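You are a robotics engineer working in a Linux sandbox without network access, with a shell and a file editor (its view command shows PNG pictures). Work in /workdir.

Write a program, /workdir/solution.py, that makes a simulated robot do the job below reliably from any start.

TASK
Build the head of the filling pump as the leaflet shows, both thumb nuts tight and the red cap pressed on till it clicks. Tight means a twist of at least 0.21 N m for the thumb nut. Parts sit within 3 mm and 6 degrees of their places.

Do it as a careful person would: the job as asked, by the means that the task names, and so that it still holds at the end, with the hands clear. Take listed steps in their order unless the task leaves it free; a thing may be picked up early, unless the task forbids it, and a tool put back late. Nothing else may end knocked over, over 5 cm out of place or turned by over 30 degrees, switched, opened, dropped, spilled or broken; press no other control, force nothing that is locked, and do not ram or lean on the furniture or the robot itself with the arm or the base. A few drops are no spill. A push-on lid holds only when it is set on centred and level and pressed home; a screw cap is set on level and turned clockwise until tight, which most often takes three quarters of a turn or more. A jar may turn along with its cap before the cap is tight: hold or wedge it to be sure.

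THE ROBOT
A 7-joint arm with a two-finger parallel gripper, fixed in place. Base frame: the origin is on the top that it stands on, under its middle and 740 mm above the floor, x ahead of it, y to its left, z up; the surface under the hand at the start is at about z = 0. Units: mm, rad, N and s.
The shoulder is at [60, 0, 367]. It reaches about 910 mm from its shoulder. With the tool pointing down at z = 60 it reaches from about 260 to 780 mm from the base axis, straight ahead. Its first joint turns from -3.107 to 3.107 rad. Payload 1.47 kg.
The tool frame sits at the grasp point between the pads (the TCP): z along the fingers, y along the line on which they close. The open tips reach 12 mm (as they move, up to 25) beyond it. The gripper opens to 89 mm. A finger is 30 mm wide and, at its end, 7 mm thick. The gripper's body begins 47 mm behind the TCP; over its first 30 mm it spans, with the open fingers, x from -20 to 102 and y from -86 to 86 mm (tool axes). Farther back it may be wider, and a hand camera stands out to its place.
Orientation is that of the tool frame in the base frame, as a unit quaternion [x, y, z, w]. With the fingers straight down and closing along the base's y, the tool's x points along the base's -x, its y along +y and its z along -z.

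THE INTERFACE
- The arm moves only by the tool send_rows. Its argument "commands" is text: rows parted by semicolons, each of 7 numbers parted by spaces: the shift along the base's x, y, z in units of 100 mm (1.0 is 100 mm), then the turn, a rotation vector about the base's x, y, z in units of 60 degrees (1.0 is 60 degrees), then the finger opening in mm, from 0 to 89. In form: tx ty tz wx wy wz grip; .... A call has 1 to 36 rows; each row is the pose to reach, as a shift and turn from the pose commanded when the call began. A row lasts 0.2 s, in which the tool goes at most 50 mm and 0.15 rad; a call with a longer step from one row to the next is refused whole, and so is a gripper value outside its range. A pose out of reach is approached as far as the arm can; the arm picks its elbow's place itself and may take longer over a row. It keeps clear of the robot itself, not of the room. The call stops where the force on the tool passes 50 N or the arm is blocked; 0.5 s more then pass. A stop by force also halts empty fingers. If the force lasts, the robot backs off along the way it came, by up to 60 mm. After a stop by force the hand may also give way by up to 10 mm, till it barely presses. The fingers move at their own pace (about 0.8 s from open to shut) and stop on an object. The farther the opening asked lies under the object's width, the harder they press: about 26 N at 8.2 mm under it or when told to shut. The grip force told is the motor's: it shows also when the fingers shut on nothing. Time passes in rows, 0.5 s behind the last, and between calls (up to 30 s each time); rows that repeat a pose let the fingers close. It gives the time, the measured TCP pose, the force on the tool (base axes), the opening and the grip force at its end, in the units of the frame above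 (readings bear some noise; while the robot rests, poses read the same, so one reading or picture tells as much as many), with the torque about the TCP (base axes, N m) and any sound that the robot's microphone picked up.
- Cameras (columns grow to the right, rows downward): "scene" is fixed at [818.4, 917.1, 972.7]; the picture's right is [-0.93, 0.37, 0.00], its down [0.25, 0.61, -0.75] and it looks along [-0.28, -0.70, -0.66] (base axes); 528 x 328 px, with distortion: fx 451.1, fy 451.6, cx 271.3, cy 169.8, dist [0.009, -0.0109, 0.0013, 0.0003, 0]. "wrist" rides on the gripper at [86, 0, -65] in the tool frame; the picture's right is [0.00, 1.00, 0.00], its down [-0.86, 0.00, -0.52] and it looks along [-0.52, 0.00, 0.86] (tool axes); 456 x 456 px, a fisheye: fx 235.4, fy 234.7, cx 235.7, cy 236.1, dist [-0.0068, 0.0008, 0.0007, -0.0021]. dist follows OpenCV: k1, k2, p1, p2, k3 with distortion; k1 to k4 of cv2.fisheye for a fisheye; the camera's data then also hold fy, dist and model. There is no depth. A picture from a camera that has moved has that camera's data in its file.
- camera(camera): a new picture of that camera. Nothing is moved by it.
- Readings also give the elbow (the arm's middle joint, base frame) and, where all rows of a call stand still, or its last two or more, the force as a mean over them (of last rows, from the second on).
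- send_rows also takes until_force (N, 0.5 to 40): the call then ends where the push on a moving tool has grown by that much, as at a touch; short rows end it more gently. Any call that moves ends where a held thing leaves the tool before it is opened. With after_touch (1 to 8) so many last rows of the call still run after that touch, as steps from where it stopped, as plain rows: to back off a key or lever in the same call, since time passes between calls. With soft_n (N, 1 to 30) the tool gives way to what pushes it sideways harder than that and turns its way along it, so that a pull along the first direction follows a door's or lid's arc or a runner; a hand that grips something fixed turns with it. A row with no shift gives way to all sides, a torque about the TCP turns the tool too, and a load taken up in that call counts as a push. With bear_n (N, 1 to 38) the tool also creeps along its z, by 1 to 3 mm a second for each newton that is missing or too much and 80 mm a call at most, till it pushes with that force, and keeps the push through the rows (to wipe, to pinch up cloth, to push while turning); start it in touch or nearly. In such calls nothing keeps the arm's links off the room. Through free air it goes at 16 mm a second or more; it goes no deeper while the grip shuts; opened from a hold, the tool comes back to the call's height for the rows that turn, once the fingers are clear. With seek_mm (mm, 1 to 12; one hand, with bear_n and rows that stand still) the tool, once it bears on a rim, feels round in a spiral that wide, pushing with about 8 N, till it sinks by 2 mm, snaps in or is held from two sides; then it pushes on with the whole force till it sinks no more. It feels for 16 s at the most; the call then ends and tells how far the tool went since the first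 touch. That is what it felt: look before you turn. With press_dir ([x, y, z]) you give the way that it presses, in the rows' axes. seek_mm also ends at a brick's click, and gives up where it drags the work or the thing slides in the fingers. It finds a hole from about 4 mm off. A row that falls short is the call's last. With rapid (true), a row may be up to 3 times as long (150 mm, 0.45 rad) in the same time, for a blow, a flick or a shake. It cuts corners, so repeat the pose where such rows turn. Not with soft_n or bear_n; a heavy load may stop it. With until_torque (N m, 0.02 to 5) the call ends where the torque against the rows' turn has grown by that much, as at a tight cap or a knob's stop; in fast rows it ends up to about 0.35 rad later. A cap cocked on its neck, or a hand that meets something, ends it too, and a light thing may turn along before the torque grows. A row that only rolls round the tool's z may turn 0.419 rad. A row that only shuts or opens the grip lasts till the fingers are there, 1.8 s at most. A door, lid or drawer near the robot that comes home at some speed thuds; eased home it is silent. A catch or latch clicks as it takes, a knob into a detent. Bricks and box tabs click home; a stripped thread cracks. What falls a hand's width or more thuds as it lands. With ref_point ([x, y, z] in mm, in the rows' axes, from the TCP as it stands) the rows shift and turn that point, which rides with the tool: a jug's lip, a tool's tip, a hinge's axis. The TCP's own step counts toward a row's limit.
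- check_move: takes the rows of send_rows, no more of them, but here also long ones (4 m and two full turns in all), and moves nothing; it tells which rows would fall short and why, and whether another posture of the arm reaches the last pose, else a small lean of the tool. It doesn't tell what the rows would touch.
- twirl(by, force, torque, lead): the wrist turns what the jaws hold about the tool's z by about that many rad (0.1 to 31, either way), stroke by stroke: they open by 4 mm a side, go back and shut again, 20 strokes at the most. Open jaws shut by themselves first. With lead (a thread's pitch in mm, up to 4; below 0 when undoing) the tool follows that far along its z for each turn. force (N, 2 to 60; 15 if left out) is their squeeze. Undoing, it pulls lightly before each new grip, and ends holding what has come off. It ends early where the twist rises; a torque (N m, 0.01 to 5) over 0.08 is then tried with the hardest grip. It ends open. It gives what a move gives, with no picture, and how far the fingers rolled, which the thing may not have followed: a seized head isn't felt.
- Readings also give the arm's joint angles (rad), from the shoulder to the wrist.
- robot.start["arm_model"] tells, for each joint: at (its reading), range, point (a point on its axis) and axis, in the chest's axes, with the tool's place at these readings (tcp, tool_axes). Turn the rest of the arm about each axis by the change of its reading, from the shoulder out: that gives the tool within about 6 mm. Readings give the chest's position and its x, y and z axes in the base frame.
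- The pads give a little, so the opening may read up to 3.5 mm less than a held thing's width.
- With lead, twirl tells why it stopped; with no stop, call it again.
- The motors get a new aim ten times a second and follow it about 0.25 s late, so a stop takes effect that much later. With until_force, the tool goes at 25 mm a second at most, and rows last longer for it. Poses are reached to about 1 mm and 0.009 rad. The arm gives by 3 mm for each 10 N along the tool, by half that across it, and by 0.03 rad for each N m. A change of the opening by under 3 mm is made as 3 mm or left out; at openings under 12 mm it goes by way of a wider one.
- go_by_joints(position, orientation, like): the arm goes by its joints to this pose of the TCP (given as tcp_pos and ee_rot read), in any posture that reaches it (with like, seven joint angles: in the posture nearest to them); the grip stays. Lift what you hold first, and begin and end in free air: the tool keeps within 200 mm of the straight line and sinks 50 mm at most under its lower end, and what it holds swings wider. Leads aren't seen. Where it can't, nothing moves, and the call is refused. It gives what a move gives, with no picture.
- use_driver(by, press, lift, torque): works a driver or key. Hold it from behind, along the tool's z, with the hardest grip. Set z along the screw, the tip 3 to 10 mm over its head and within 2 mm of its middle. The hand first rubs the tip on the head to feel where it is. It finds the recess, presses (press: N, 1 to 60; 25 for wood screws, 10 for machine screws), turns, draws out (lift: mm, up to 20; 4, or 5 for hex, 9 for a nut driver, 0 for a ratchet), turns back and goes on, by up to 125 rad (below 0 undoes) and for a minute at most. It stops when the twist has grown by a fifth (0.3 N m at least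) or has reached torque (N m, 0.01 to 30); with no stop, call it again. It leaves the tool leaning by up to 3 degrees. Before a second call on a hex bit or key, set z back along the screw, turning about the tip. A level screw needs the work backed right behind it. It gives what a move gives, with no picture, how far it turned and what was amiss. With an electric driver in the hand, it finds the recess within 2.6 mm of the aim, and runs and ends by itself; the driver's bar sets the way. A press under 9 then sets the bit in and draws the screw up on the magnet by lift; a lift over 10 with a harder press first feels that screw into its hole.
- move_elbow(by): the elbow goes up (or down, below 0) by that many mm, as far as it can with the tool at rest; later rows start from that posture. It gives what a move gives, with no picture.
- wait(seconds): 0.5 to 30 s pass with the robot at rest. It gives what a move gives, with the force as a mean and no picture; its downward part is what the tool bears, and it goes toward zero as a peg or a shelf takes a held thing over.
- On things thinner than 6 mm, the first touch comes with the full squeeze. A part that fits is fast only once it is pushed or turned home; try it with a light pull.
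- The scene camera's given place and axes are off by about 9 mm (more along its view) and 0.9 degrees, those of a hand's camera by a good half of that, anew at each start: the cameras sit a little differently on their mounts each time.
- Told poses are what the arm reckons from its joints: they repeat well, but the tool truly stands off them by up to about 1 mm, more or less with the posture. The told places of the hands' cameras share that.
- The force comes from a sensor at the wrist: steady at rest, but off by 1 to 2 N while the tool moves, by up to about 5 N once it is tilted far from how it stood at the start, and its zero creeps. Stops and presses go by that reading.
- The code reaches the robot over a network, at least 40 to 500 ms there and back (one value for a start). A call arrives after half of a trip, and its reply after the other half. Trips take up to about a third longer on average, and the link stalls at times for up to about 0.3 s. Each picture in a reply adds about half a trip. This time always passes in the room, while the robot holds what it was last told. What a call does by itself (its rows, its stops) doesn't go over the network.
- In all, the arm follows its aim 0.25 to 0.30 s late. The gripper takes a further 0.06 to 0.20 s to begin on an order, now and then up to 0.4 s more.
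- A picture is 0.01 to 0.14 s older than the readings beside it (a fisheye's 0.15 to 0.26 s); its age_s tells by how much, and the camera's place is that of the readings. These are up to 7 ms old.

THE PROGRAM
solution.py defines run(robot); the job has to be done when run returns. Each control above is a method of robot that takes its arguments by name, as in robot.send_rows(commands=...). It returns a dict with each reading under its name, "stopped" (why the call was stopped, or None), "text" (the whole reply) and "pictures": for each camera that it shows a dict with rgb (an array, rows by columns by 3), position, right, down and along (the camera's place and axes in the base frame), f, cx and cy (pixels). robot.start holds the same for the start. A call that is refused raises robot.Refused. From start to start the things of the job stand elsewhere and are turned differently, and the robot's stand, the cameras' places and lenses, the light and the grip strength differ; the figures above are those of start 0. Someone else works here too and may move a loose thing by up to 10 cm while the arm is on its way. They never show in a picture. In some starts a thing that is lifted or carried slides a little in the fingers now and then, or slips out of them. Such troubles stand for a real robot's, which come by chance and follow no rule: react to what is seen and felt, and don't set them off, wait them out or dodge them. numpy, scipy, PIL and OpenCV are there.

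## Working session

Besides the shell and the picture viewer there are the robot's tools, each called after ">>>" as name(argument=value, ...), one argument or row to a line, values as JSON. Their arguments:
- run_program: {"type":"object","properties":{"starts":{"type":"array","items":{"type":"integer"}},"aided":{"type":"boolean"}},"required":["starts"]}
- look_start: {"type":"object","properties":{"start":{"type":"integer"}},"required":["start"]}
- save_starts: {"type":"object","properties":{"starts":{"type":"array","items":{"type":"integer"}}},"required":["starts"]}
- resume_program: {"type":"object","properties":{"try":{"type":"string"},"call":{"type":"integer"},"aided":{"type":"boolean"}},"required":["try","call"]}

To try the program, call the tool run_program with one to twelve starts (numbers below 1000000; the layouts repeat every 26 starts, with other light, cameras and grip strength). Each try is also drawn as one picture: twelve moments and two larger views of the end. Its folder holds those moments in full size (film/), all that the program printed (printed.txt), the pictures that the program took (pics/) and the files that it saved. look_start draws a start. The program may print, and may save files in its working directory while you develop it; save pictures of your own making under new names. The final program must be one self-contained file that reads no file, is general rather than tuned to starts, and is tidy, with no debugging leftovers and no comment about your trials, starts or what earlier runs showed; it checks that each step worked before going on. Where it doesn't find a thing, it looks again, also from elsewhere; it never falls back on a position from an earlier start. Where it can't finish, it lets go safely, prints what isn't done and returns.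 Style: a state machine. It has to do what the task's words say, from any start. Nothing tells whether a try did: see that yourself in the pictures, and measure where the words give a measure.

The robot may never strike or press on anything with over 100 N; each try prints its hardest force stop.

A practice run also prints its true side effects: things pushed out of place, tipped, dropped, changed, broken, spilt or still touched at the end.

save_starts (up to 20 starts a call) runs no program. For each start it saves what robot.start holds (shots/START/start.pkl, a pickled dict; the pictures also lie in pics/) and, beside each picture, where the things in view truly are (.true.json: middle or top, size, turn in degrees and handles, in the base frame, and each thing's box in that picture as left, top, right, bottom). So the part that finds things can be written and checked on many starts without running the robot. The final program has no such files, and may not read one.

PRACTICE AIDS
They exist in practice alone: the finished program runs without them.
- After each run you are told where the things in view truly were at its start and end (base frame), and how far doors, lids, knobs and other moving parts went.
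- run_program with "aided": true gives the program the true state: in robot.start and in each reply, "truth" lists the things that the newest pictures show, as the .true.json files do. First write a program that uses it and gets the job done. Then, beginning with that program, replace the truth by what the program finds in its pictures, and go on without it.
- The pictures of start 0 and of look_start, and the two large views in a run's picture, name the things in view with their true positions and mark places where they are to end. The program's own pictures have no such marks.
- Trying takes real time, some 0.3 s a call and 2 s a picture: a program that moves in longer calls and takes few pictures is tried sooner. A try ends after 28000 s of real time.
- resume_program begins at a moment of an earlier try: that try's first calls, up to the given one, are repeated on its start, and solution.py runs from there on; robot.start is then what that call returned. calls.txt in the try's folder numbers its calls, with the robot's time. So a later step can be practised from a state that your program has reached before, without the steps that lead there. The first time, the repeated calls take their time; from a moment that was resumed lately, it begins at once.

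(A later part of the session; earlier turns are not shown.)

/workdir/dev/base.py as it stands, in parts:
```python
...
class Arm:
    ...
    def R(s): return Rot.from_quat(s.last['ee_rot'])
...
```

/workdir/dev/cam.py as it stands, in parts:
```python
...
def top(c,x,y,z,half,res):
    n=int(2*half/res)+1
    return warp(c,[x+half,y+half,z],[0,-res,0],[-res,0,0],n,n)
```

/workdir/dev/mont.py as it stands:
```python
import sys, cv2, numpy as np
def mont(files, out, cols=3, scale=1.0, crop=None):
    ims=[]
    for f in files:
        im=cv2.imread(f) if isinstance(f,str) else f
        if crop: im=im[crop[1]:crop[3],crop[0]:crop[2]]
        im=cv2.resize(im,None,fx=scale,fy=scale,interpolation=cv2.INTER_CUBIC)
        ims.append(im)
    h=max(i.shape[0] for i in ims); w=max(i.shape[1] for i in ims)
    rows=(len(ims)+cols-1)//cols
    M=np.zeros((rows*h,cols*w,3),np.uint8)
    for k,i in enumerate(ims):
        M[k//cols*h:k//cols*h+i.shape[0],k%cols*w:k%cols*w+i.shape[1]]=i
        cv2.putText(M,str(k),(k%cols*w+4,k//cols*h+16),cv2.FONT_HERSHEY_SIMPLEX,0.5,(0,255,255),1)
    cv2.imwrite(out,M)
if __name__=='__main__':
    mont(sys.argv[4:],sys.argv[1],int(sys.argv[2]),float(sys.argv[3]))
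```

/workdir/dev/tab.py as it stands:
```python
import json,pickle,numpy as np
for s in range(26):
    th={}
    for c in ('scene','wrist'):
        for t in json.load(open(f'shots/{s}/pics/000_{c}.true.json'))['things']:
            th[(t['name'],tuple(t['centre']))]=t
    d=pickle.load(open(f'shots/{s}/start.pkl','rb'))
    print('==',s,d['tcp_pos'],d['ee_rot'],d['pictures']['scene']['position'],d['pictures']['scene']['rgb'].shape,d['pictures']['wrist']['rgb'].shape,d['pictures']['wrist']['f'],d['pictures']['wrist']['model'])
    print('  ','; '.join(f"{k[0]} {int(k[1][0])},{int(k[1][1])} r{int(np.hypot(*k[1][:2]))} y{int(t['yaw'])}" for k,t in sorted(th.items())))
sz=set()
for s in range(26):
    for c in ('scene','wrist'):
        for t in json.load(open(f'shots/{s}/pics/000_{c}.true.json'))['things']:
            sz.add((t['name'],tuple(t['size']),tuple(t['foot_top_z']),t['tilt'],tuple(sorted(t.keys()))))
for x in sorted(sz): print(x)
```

```bash
cd /workdir; head -42 runs/005_start20/printed.txt; cat > dev/show.py <<'E'
import sys; sys.path.insert(0,'dev')
import pickle; from mont import mont
L=pickle.load(open(sys.argv[1]+'/log.pkl','rb'))
idx=eval(sys.argv[2])
mont([L[i]['rgb'][...,::-1].copy() for i in idx],'v/a.png',int(sys.argv[3]),float(sys.argv[4]),eval(sys.argv[5]) if len(sys.argv)>5 else None)
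print(len(L))
E
python3 dev/show.py runs/005_start20 "[1,2,3,5,8,9,10,11,12,13,0,4]" 4 1
```

```text
time_s: 3.4
tcp_pos: [379.9, 50.1, 299.9]
ee_rot: [1.0, 0.001, -0.001, 0.0]
ft_force: [-0.6, -0.1, 0.1]
torque: [0.01, -0.09, 0.0]
finger_gap: 88.8
finger_force: 0.1
joint angles: [-0.958, -0.857, 0.939, 2.52, 0.684, 1.297, -0.45]
elbow: [-20.9, 189.0, 582.2]
chest position: [0.0, 0.1, 366.7]
chest axes: [[1.0, 0.0, 0.0], [0.0, 1.0, 0.0], [0.0, 0.0, 1.0]]
[365.  50. 193.] 3.141592653589793 [366.0, 50.2, 192.7] None [-0.979, -0.756, 1.21, 2.724, 0.897, 0.958, -0.497]
[368.  43. 193.] 3.9269908169872414 [368.3, 42.6, 192.9] None [-0.909, -0.595, 1.112, 2.731, 0.733, 0.853, -1.199]
[375.  40. 193.] 4.71238898038469 [374.5, 39.9, 193.3] None [-0.803, -0.464, 0.986, 2.731, 0.574, 0.766, -1.873]
[382.  43. 193.] 5.497787143782138 [381.5, 42.8, 192.1] None [-0.672, -0.36, 0.852, 2.721, 0.417, 0.709, -2.534]
[375.  40. 193.] 4.71238898038469 [375.5, 39.8, 192.1] None [-0.805, -0.457, 0.991, 2.731, 0.569, 0.757, -1.873]
[365.  50. 193.] 3.141592653589793 [364.8, 50.5, 192.2] None [-0.983, -0.744, 1.208, 2.721, 0.885, 0.962, -0.496]
[368.  57. 193.] 2.356194490192345 [367.9, 57.3, 193.4] None [-1.056, -0.894, 1.276, 2.69, 1.004, 1.086, 0.216]
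[375.  60. 193.] 1.5707963267948966 [375.2, 59.7, 192.3] None [-1.138, -1.018, 1.328, 2.651, 1.093, 1.196, 0.946]
[382.  57. 193.] 0.7853981633974483 [382.5, 57.5, 192.5] None [-1.206, -1.133, 1.349, 2.623, 1.166, 1.297, 1.674]
[375.  23. 269.] 1.5707963267948966 [375.2, 22.6, 268.7] None [-1.141, -1.005, 1.051, 2.587, 0.857, 1.332, 0.92]
[402.  50. 269.] 3.141592653589793 [402.0, 49.8, 269.5] None [-0.937, -0.658, 1.0, 2.527, 0.616, 1.098, -0.356]
[295. 264. 100.] 3.141592653589793 [295.4, 264.6, 100.1] None [-0.836, -0.791, 1.829, 2.557, 1.239, 0.812, -0.014]
[310. 284. 100.] 1.8849555921538759 [310.4, 284.5, 99.9] None [-0.904, -0.841, 1.857, 2.471, 1.234, 0.859, 1.258]
[224. 360.  81.] 3.141592653589793 [224.8, 359.9, 82.1] None [-0.843, -0.681, 2.091, 2.417, 1.1, 0.667, 0.375]
[300. 532.  79.] 3.141592653589793 [299.8, 532.2, 79.3] None [-1.269, -1.026, 2.244, 1.677, 0.969, 0.942, 0.588]
[321. 511.  79.] 4.71238898038469 [321.5, 511.0, 80.3] None [-1.449, -0.871, 2.459, 1.749, 0.731, 0.794, -0.918]
[427. 189. 154.] 4.39822971502571 [427.0, 188.6, 154.5] None [-0.668, 0.311, 1.114, 2.433, -0.483, 0.628, -0.428]
[ 221. -129.   99.] 3.141592653589793 [235.2, -130.1, 186.3] None [-2.529, 2.049, 1.881, 2.932, -1.372, 2.103, 0.382]
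[ 236. -109.   99.] 1.8849555921538759 [241.0, -123.7, 198.9] None [-2.642, 1.616, 1.972, 2.941, -1.183, 1.688, 1.569]
[ 404. -198.   80.] 3.141592653589793 [404.0, -198.6, 80.1] None [-2.0, 1.639, 1.471, 2.389, -1.695, 1.545, 0.389]
[ 419. -178.   80.] 1.8849555921538759 [418.5, -178.2, 80.3] None [-1.902, 1.499, 1.435, 2.367, -1.618, 1.426, 1.723]
[ 364. -420.   78.] 3.141592653589793 [363.8, -420.7, 78.4] None [-2.086, 1.676, 1.529, 1.923, -1.677, 1.566, -0.164]
[ 385. -399.   78.] 1.5707963267948966 [385.3, -399.1, 78.5] None [-2.03, 1.592, 1.48, 1.939, -1.623, 1.496, 1.477]
[ 441. -338.   80.] 3.141592653589793 [442.1, -338.0, 80.2] None [-1.885, 1.646, 1.515, 1.96, -1.658, 1.548, 0.08]
time_s: 139.5
tcp_pos: [441.7, -338.1, 100.3]
ee_rot: [1.0, 0.001, 0.0, 0.0]
ft_force: [-0.1, -0.2, 0.1]
mean force: [-0.1, -0.14, 0.06]
torque: [0.03, 0.0, 0.0]
finger_gap: 60.0
31
```

View /workdir/v/a.png

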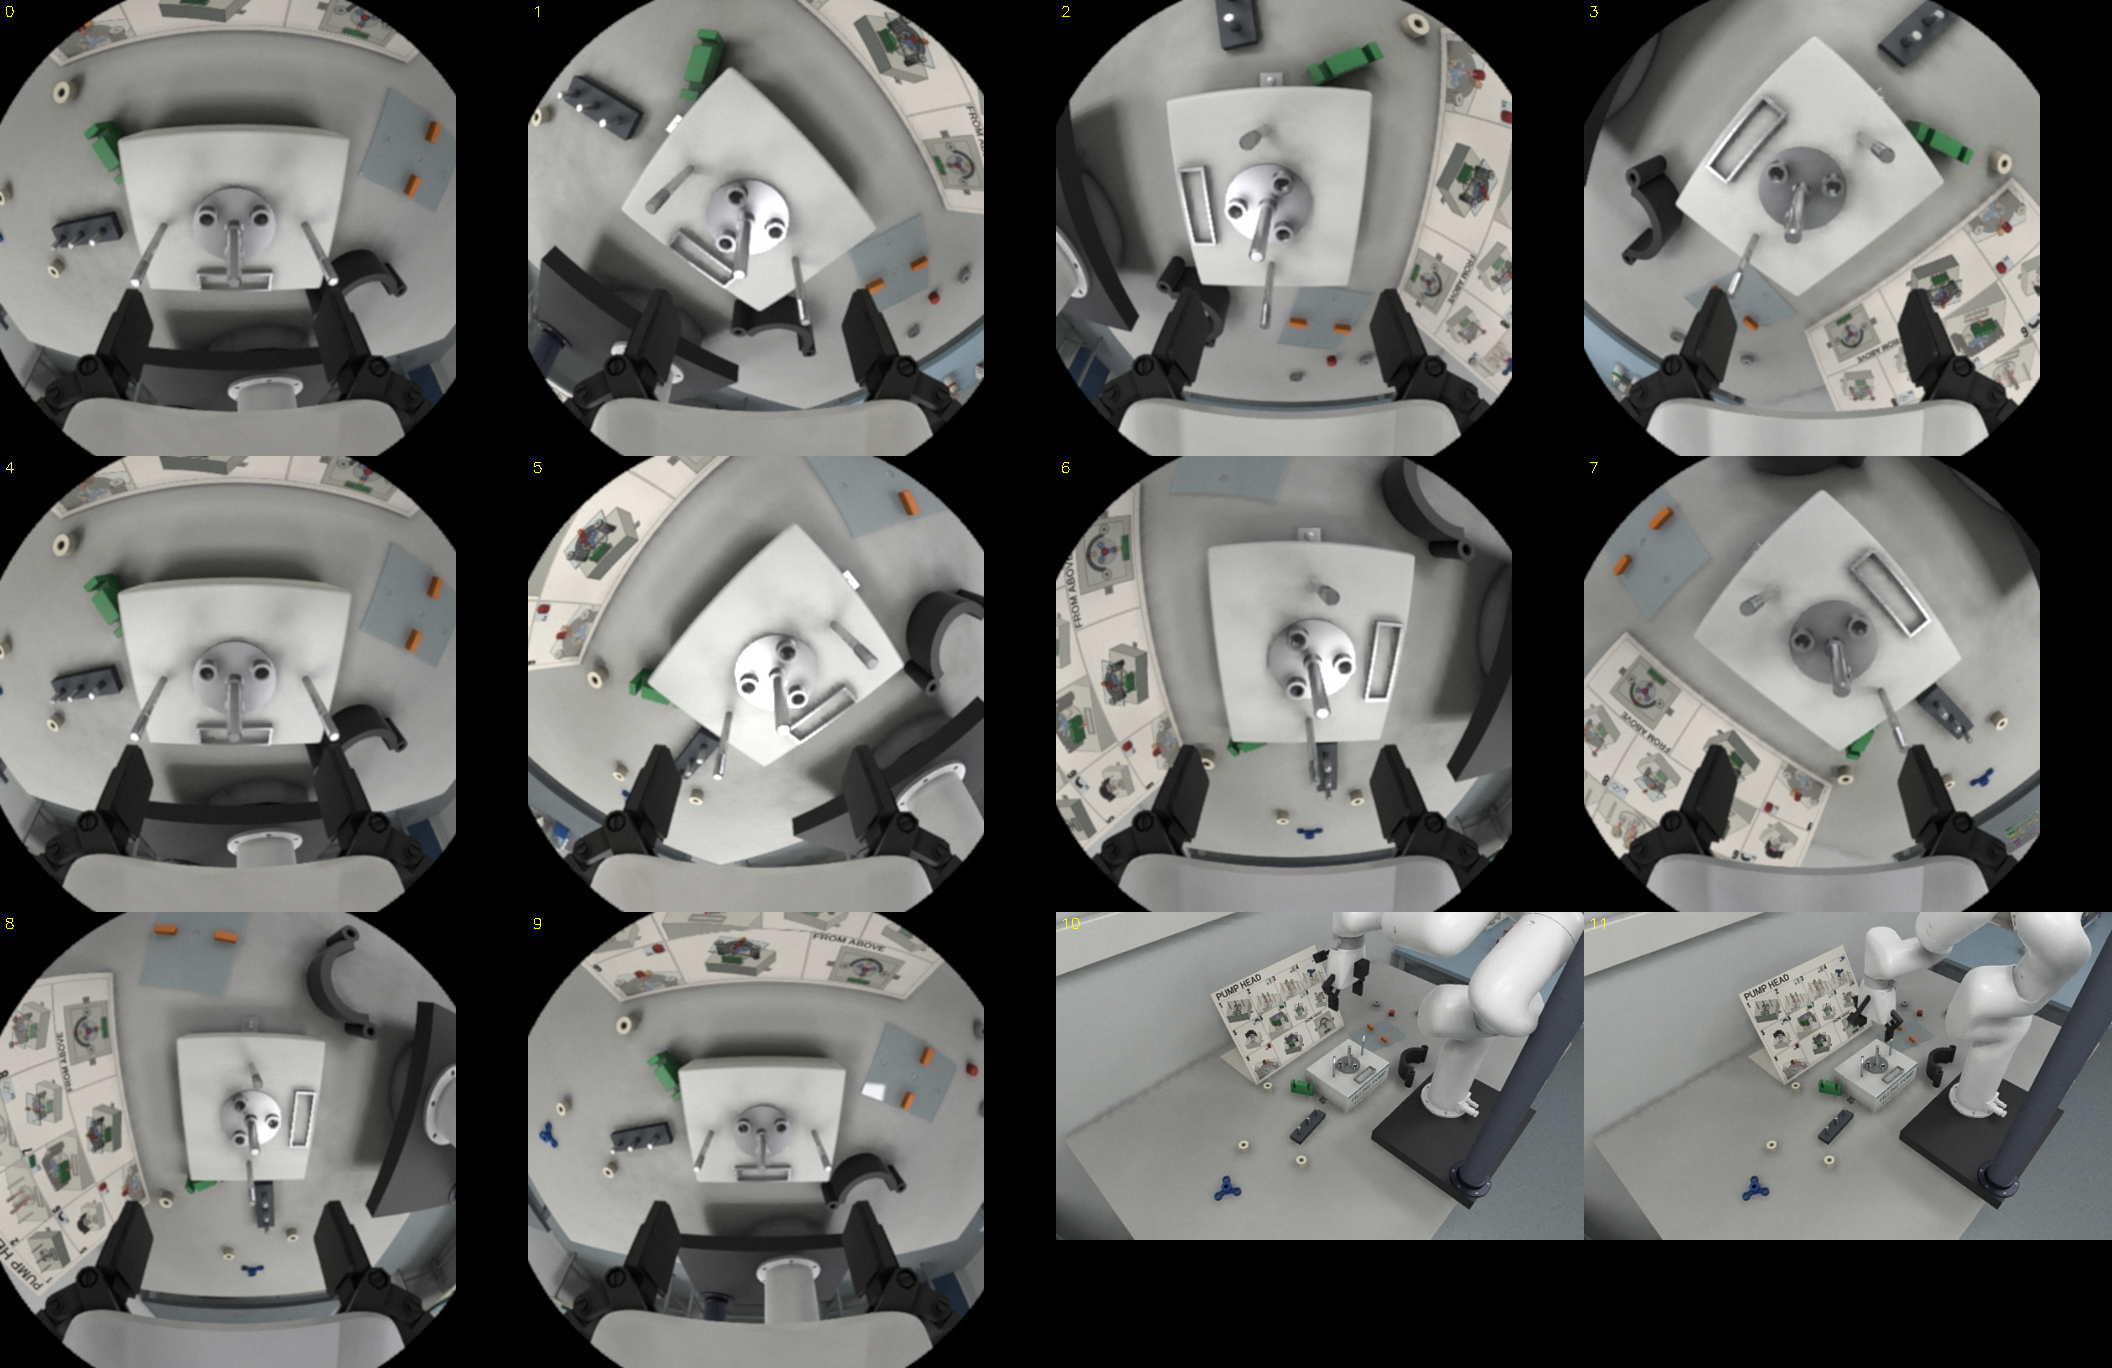

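```bash
cd /workdir; python3 dev/show.py runs/005_start20 "[14,15,16,17,18,19,20,21,22,23,24,25,26,27,28,29]" 4 1.6 "(85,90,385,390)"
```

```text
31
```

View /workdir/v/a.png

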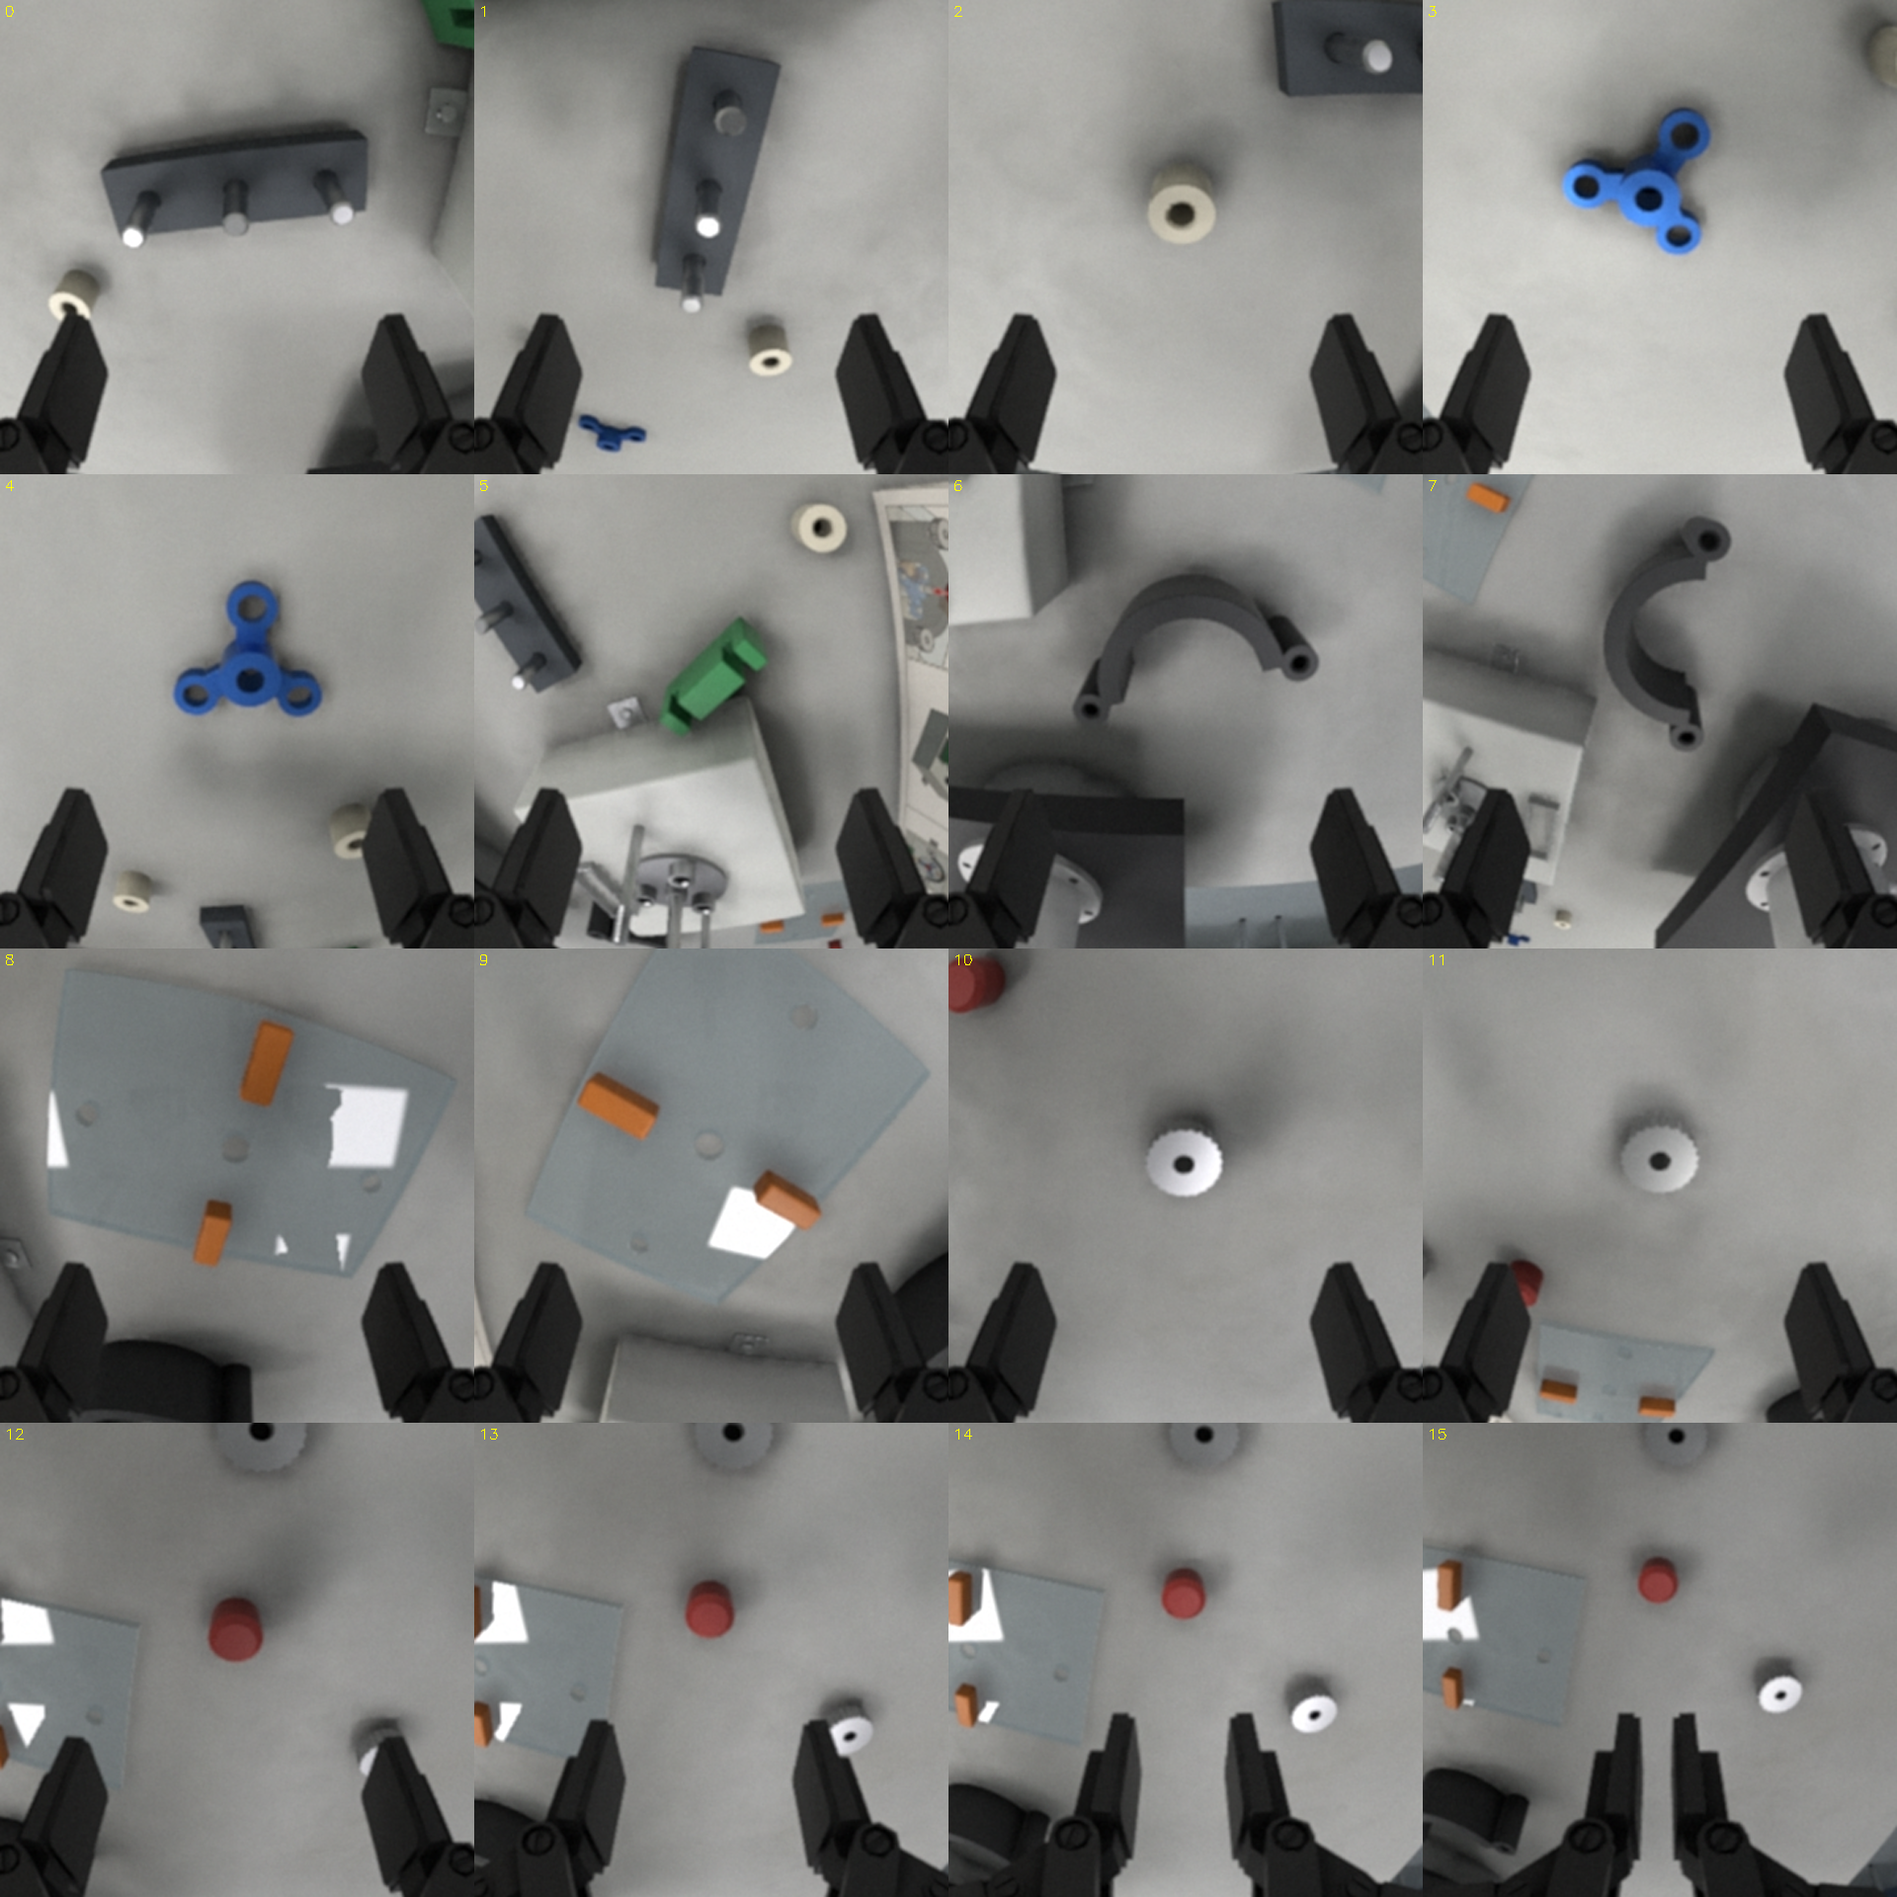

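```bash
cd /workdir
cat > dev/t2.py <<'E'
import sys; sys.path.insert(0,'dev')
from cam import *; import pickle
from mont import mont
L=pickle.load(open('runs/005_start20/log.pkl','rb'))
ims=[]
for i in (1,3,10):
    im=top(L[i],370,50,70,120,0.4)[...,::-1].copy()
    ims.append(im)
mont(ims,'v/a.png',3,1)
E
python3 dev/t2.py;  python3 dev/show.py runs/005_start20 "[1,2,3,9,10,11]" 3 3 "(120,130,350,340)"; mv v/a.png v/b.png; python3 dev/t2.py
```

```text
31
```

View /workdir/v/a.png

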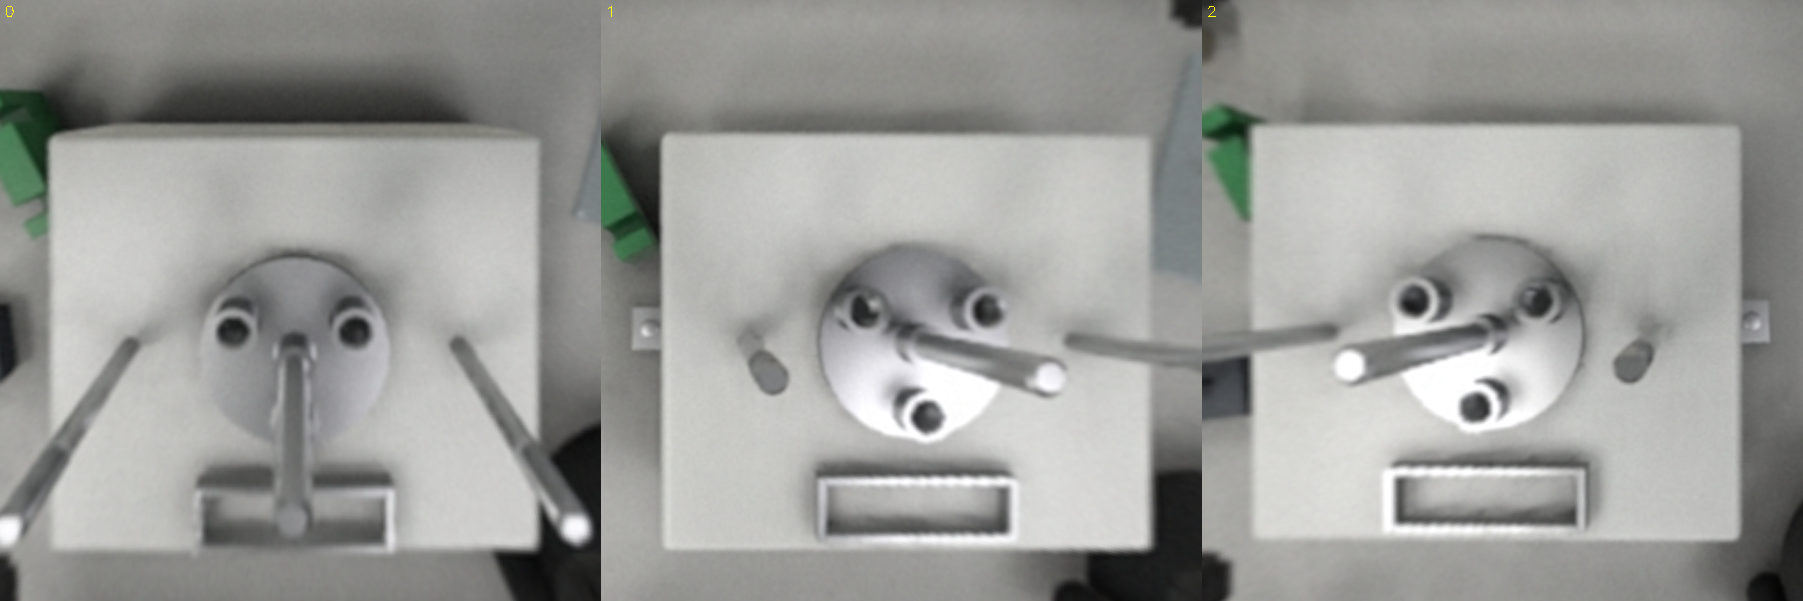

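View /workdir/v/b.png

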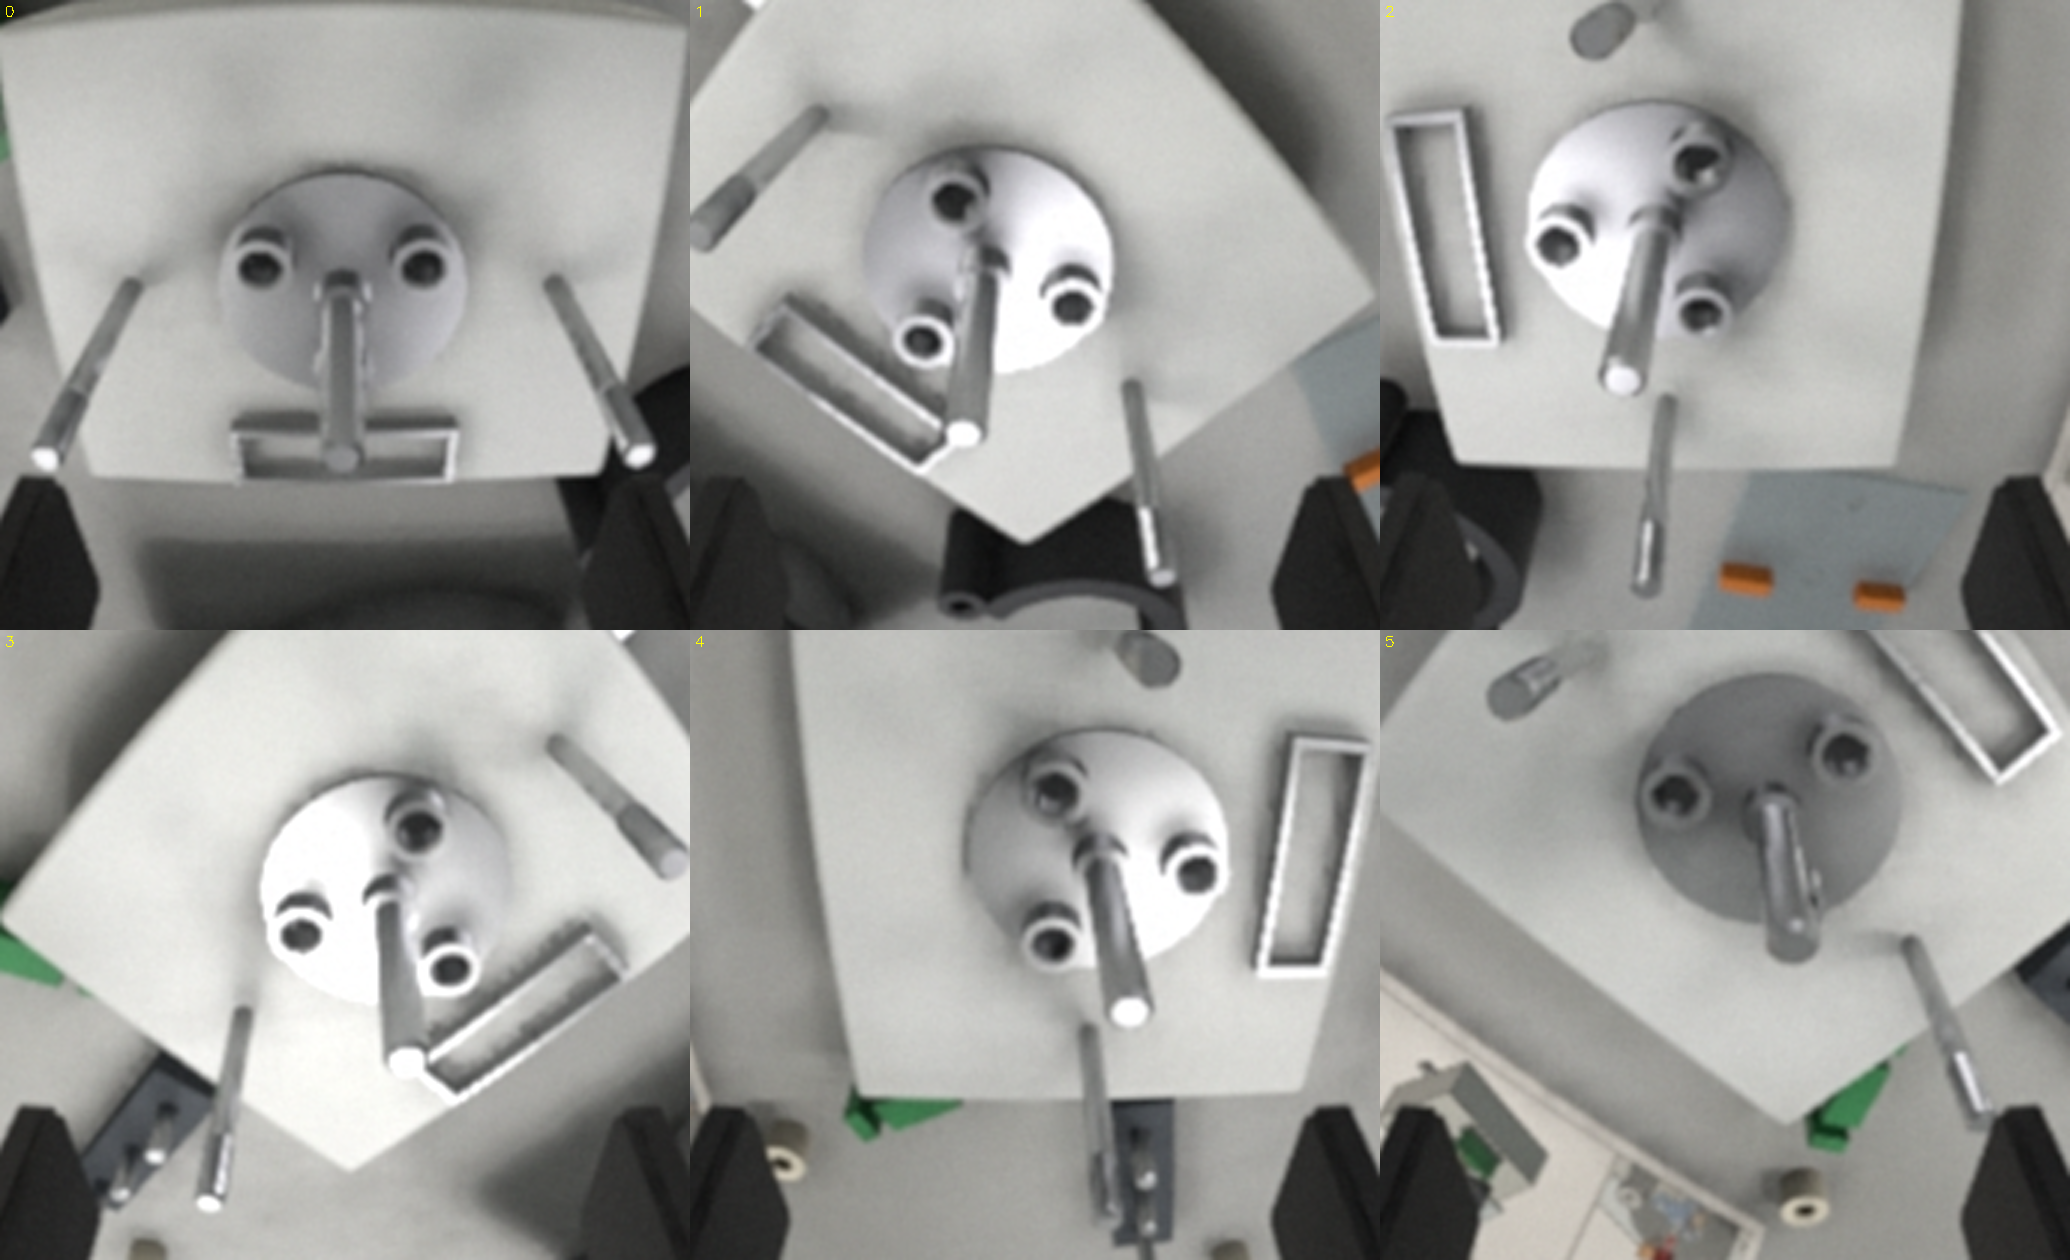

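```bash
mkdir -p /workdir/src; cd /workdir; cat > src/10_geometry.py <<'E'
# ---------------------------------------------------------------- geometry

UP = np.array([0.0, 0.0, 1.0])


def unit(v):
    v = np.asarray(v, float)
    return v / np.maximum(np.linalg.norm(v, axis=-1, keepdims=True), 1e-9)


def wrap(angle, period=2 * np.pi):
    return (angle + period / 2) % period - period / 2


def turn(vector):
    return Rotation.from_rotvec(vector).as_matrix()


def polar(radius, angle, z=0.0):
    angle = np.asarray(angle, float)
    return np.stack([radius * np.cos(angle), radius * np.sin(angle), z + 0 * angle], -1)


class Pose:
    """A rigid frame: origin p and axes R (as columns)."""

    def __init__(self, p=(0, 0, 0), R=None):
        self.p = np.array(p, float)
        self.R = np.eye(3) if R is None else np.array(R, float)

    @staticmethod
    def flat(x, y, z=0.0, yaw=0.0):
        return Pose((x, y, z), turn(UP * yaw))

    def __matmul__(self, other):
        return Pose(self(other.p), self.R @ other.R)

    def __call__(self, points):
        return np.asarray(points, float) @ self.R.T + self.p

    def local(self, points):
        return (np.asarray(points, float) - self.p) @ self.R

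    def inverse(self):
        return Pose(-self.p @ self.R, self.R.T)

    def shifted(self, by):
        return Pose(self.p + by, self.R)

    def nudged(self, step):
        """This frame shifted by step[:3] and turned by step[3:], both in its own axes."""
        return self @ Pose(step[:3], turn(step[3:]))

    def apart(self, other):
        """Distance and angle to another frame."""
        return np.linalg.norm(self.p - other.p), Rotation.from_matrix(self.R.T @ other.R).magnitude()

    @property
    def yaw(self):
        return np.arctan2(self.R[1, 0], self.R[0, 0])

    @property
    def lean(self):
        return np.arccos(np.clip(self.R[2, 2], -1, 1))


class Block:
    """An upright box. Edges are rows of point, tangent and outward direction."""

    def __init__(self, x, y, length, width, z0, z1, yaw=0.0, edges="top side foot"):
        self.frame = Pose.flat(x, y, (z0 + z1) / 2, yaw)
        self.half = np.array([length, width, z1 - z0]) / 2
        self.kinds = edges.split()

    def distance(self, points):
        q = np.abs(self.frame.local(points)) - self.half
        return np.linalg.norm(np.maximum(q, 0), axis=-1) + np.minimum(q.max(-1), 0)

    def edges(self, eye, spacing):
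        rows = []
        for axis in range(3):
            steps = spread(-1, 1, 2 * self.half[axis] / spacing)
            for signs in itertools.product((-1, 1), repeat=2):
                corner = np.insert(np.array(signs, float), axis, 0)
                if ("foot", "side", "top")[int(corner[2]) + 1] in self.kinds:
                    along = np.eye(3)[axis]
                    points = self.frame((corner + steps[:, None] * along) * self.half)
                    rows.append(edge_rows(points, self.frame.R @ along, self.frame.R @ (corner * [1, 1, 0])))
        return rows


class Round:
    """An upright cylinder, with a bore if given, or a sector of one around the +y direction."""

    def __init__(self, x, y, radius, z0, z1, bore=0.0, span=np.pi, edges="top side bore"):
        self.centre = np.array([x, y, 0.0])
        self.radius, self.bore, self.span, self.z0, self.z1 = radius, bore, span, z0, z1
        self.kinds = edges.split()

    def distance(self, points):
        q = points - self.centre
        r = np.hypot(q[..., 0], q[..., 1])
        across = np.maximum(r - self.radius, self.bore - r) if self.bore else r - self.radius
        if self.span < np.pi:
            across = np.maximum(across, (np.abs(np.arctan2(q[..., 0], q[..., 1])) - self.span) * r)
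        along = np.maximum(q[..., 2] - self.z1, self.z0 - q[..., 2])
        return np.hypot(np.maximum(across, 0), np.maximum(along, 0)) + np.minimum(np.maximum(across, along), 0)

    def edges(self, eye, spacing):
        rows = []
        rims = {"top": (self.radius, self.z1, 1), "foot": (self.radius, self.z0, 1),
                "bore": (self.bore, self.z1, -1), "mouth": (self.bore, self.z0, -1)}
        for kind, (radius, z, sign) in rims.items():
            if kind in self.kinds and radius:
                a = np.pi / 2 + spread(-self.span, self.span, max(12, 2 * self.span * radius / spacing))
                rows.append(edge_rows(self.centre + polar(radius, a, z), polar(1, a + np.pi / 2), polar(sign, a)))
        if "side" in self.kinds and eye is not None:
            dx, dy, _ = eye - self.centre
            half = np.arccos(min(1, self.radius / max(np.hypot(dx, dy), 1e-6)))
            heights = spread(self.z0, self.z1, (self.z1 - self.z0) / spacing)[:, None] * UP
            for a in np.arctan2(dy, dx) + np.array([-half, half]):
                if half > 0.5 and abs(wrap(a - np.pi / 2)) <= self.span:
                    rows.append(edge_rows(self.centre + polar(self.radius, a) + heights, UP, polar(1, a)))
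        return rows


def spread(low, high, count):
    count = max(1, int(count))
    return low + (high - low) * (np.arange(count) + 0.5) / count


def edge_rows(points, tangents, outward):
    return np.stack(np.broadcast_arrays(points, tangents, unit(outward)), 1)


class Shape:
    """A thing as a union of solids, in its own frame."""

    def __init__(self, *solids, spacing=2.5):
        self.solids, self.spacing = solids, spacing

    def distance(self, points):
        return np.min([s.distance(points) for s in self.solids], axis=0)

    def edges(self, eye=None):
        return np.concatenate([rows for s in self.solids for rows in s.edges(eye, self.spacing)])

    def outer(self, edges):
        """Which edge points are real: not buried where two solids join."""
        return self.distance(edges[:, 0] + 0.8 * edges[:, 2] - 0.3 * UP) > -0.1

    def hides(self, points, eye, margin=-0.15):
        """Which points this shape hides from the eye."""
        steps = np.concatenate([[0.7, 1.5, 2.5], np.arange(4, 40, 2.5), np.arange(40, 130, 4)])
        rays = points[:, None] + unit(eye - points)[:, None] * steps[:, None]
        return self.distance(rays).min(1) < margin
E
cat > src/00_head.py <<'E'
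import itertools

import cv2
import numpy as np
from scipy import ndimage
from scipy.spatial.transform import Rotation

E
cat > src/20_view.py <<'E'
# ---------------------------------------------------------------- pictures

class View:
    """One picture with its lens and the camera's frame as the robot told it."""

    def __init__(self, picture, tool=None, gap=None):
        self.rgb = picture["rgb"].astype(np.float32)
        self.focal = np.array([picture["f"], picture.get("fy", picture["f"])])
        self.middle = np.array([picture["cx"], picture["cy"]])
        self.dist = np.pad(np.array(picture.get("dist", []), float), (0, 5))
        self.fisheye = picture.get("model") == "fisheye"
        axes = np.stack([picture["right"], picture["down"], picture["along"]], 1)
        self.told = Pose(picture["position"], Rotation.from_matrix(axes).as_matrix())
        self.pose, self.tool, self.gap = self.told, tool, gap
        self.smooth = cv2.GaussianBlur(np.sqrt(self.rgb + 4) * 22, (0, 0), 0.6)

    def correct(self, mount):
        self.pose = self.told.nudged(mount)
        return self

    def pixels(self, points, pose=None):
        x, y, z = np.moveaxis((pose or self.pose).local(points), -1, 0)
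        k = self.dist
        if self.fisheye:
            r = np.maximum(np.hypot(x, y), 1e-9)
            angle = np.arctan2(r, z)
            a2 = angle * angle
            scale = angle * (1 + a2 * (k[0] + a2 * (k[1] + a2 * (k[2] + a2 * k[3])))) / r
            u, v = x * scale, y * scale
        else:
            z = np.maximum(z, 0.5 * np.hypot(x, y) + 1e-6)
            x, y = x / z, y / z
            r2 = x * x + y * y
            scale = 1 + r2 * (k[0] + r2 * (k[1] + r2 * k[4]))
            u = x * scale + 2 * k[2] * x * y + k[3] * (r2 + 2 * x * x)
            v = y * scale + 2 * k[3] * x * y + k[2] * (r2 + 2 * y * y)
        return np.stack([u, v], -1) * self.focal + self.middle

    def sample(self, image, pixels):
        at = pixels.astype(np.float32)
        flat = at.reshape(-1, 2)
        padded = np.pad(flat, ((0, -len(flat) % 512), (0, 0))).reshape(-1, 512, 2)
        values = cv2.remap(image, padded, None, cv2.INTER_LINEAR)
        return values.reshape(-1, *image.shape[2:])[:len(flat)].reshape(at.shape[:-1] + image.shape[2:])

    def find_edges(self, pixels, normals, reach):
        """Along each normal: the offset of the likeliest edge, and its strength."""
        offsets = np.arange(-reach - 1, reach + 1.01, 0.5)
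        profile = self.sample(self.smooth, pixels[:, None] + normals[:, None] * offsets[:, None])
        slope = np.sqrt(((profile[:, 2:] - profile[:, :-2]) ** 2).mean(-1))
        inner = slope[:, 1:-1]
        peak = (inner >= slope[:, :-2]) & (inner > slope[:, 2:])
        weight = np.exp(-0.5 * (offsets[2:-2] / (0.6 * reach)) ** 2)
        best = np.argmax(peak * np.sqrt(inner) * weight, 1)
        rows = np.arange(len(best))
        a, b, c = (slope[rows, best + i] for i in range(3))
        shift = 0.25 * (a - c) / np.minimum(a - 2 * b + c, -1e-6)
        return offsets[best + 2] + np.clip(shift, -0.25, 0.25), b * peak[rows, best]
E
cat > dev/dims.py <<'E'
import sys,pickle; sys.path.insert(0,'dev')
exec(''.join(open('src/'+f).read() for f in ('00_head.py','10_geometry.py','20_view.py')))
from mont import mont
from scipy.optimize import least_squares
import builtins
def load(run):
    L=pickle.load(open(run+'/log.pkl','rb'))
    return [View(c,Pose(c['tcp'],Rotation.from_quat(c['quat']).as_matrix()),c['gap']) for c in L]
def free(v,uv):
    ok=(uv[...,1]<280)|((uv[...,0]>160)&(uv[...,0]<310)&(uv[...,1]<385))
    return ok&(np.linalg.norm(uv-235,axis=-1)<225)&(uv.min(-1)>4)&(uv.max(-1)<451)
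_sp=spread; CNT=[]; MODE=[None]
def spread(lo,hi,c):
    if MODE[0]=='rec': CNT.append(c)
    elif MODE[0] is not None: c=MODE[0].pop(0)
    return _sp(lo,hi,c)
def fitdims(make,P,fixed,views,mount,freemount,reaches=(6,4,3,2,2,1.5),out='v/a.png',zoom=3,cols=3,show=None):
    P=dict(P); keys=[k for k in P if k not in fixed]; mount=np.array(mount,float)
    for reach in reaches:
        obs=[]
        for v in views:
            v.correct(mount); pose=Pose.flat(P['X'],P['Y'],P.get('Z',0),P['A']); sh=make(P); eye=pose.local(v.pose.p)
            MODE[0]='rec'; CNT.clear(); E=sh.edges(eye); cnt=list(CNT); MODE[0]=None
            uv=v.pixels(pose(E[:,0])); t=v.pixels(pose(E[:,0]+0.1*E[:,1]))-uv
            ok=sh.outer(E)&~sh.hides(E[:,0],eye)&free(v,uv)
            n=unit(t)@np.array([[0,1],[-1,0]])
            off,st=v.find_edges(uv,n,reach)
            ok&=st>3
            obs.append((v,eye,cnt,ok,(uv+n*off[:,None])[ok],n[ok],np.minimum(st[ok]/15,1)))
        x0=np.array([P[k] for k in keys]+(list(mount) if freemount else []))
        def res(x):
            Q=dict(P); Q.update(zip(keys,x)); m=x[len(keys):] if freemount else mount
            pose=Pose.flat(Q['X'],Q['Y'],Q.get('Z',0),Q['A']); sh=make(Q); r=[]
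            for v,eye,cnt,ok,tg,n,w in obs:
                MODE[0]=list(cnt); E=sh.edges(eye); MODE[0]=None
                r.append(((v.pixels(pose(E[ok,0]),v.told.nudged(m))-tg)*n).sum(1)*w)
            r.append((x-x0)*0.02)
            return np.concatenate(r)
        s=least_squares(res,x0,loss='cauchy',f_scale=reach/5,x_scale='jac',max_nfev=8)
        P.update(zip(keys,s.x))
        if freemount: mount=s.x[len(keys):]
    print({k:round(float(v),2 if k!='A' else 4) for k,v in P.items()},'mount',np.round(mount,4),'med',np.median(np.abs(s.fun)).round(3))
    ims=[]
    for v,eye,cnt,ok,tg,n,w in (obs if show is None else [obs[i] for i in show]):
        v.correct(mount); pose=Pose.flat(P['X'],P['Y'],P.get('Z',0),P['A']); sh=make(P); E=sh.edges(eye); E=E[sh.outer(E)&~sh.hides(E[:,0],eye)]
        uv=v.pixels(pose(E[:,0])); lo=np.maximum(uv.min(0)-12,0).astype(int); hi=(uv.max(0)+12).astype(int)
        im=cv2.resize(v.rgb[lo[1]:hi[1],lo[0]:hi[0],::-1].astype(np.uint8),None,fx=zoom,fy=zoom,interpolation=cv2.INTER_CUBIC)
        for p in (uv-lo+0.5)*zoom-0.5: cv2.circle(im,(int(round(p[0])),int(round(p[1]))),1,(0,255,255),-1)
        ims.append(im)
    if out: mont(ims,out,cols,1)
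    return P,mount,ims
E
cat > dev/t3.py <<'E'
exec(open('dev/dims.py').read())
V=load('runs/005_start20')
def make(P):
    H=P['H']
    s=[Block(0,P['by'],P['L'],P['W'],0,H,edges='top'),Round(0,0,P['dr'],H,P['dz'],edges='top'),Round(0,0,P['sr'],P['dz'],P['sz'],edges='side'),Round(0,0,P['sr2'],P['sz'],P['sz2'],edges='top')]
    for a in (-np.pi/2,np.pi/6,5*np.pi/6):
        c=polar(P['pr'],a+P['pa']); s.append(Round(c[0],c[1],P['kr'],P['dz'],P['kz'],bore=P['kb'],edges='top bore'))
    for sx in (-1,1):
        s.append(Round(sx*P['tx'],P['ty'],P['tr'],H,P['tz'],edges='side'))
        s.append(Round(sx*P['tx'],P['ty'],P['tr2'],P['tz'],P['tz2'],edges='side top'))
        s.append(Block(sx*P['fx'],P['fy'],P['ft'],2*P['fw']+P['ft'],H,P['fz'],edges='top'))
        s.append(Block(0,P['fy']+sx*P['fw'],2*P['fx']+P['ft'],P['ft'],H,P['fz'],edges='top'))
    return Shape(*s)
P=dict(X=356,Y=50,A=-np.pi/2,H=70,by=0,L=196,W=166,dr=38,dz=74,sr=6,sz=148,sr2=4.5,sz2=150,pr=26,pa=0,kr=8.5,kz=86,kb=5.5,tx=66,ty=0,tr=3,tz=130,tr2=4,tz2=155,fx=37,fy=-65,ft=3,fw=11,fz=78)
vs=[V[i] for i in (1,2,3,5,8,9,10,11,12,13)]
m0=lambda P:Shape(Block(0,P['by'],P['L'],P['W'],0,P['H'],edges='top'))
Q,m,_=fitdims(m0,{k:P[k] for k in ('X','Y','A','H','by','L','W')},['by'],vs,np.zeros(6),True,reaches=(14,10,6,4,2))
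P.update(Q)
P,m,_=fitdims(make,P,['ty','pa','tz'],vs,m,True,reaches=(8,6,4,3,2,2),show=[0,1,2,5,6,7],zoom=2.6)
E
time python3 dev/t3.py
```

```text
{'X': 355.2, 'Y': 50.24, 'A': -1.5612, 'H': 49.63, 'by': 0.0, 'L': 196.91, 'W': 166.77} mount [ 6.20900e-01 -1.35779e+01  1.49774e+01 -4.50000e-03  7.80000e-03
 -7.40000e-03] med 0.285
{'X': 355.24, 'Y': 50.12, 'A': -1.563, 'H': 70.78, 'by': -0.21, 'L': 197.87, 'W': 167.52, 'dr': 40.21, 'dz': 89.45, 'sr': 4.39, 'sz': 62.25, 'sr2': 2.74, 'sz2': 171.47, 'pr': 26.82, 'pa': 0.0, 'kr': 7.1, 'kz': 109.21, 'kb': 7.03, 'tx': 65.86, 'ty': 0.0, 'tr': 3.5, 'tz': 130.0, 'tr2': 3.85, 'tz2': 174.58, 'fx': 38.67, 'fy': -62.2, 'ft': -0.01, 'fw': 12.78, 'fz': 108.14} mount [ 0.3417 -3.2455 -4.2399 -0.0073  0.0086 -0.0056] med 0.277
real	0m45.484s
user	0m50.463s
sys	0m0.472s
```

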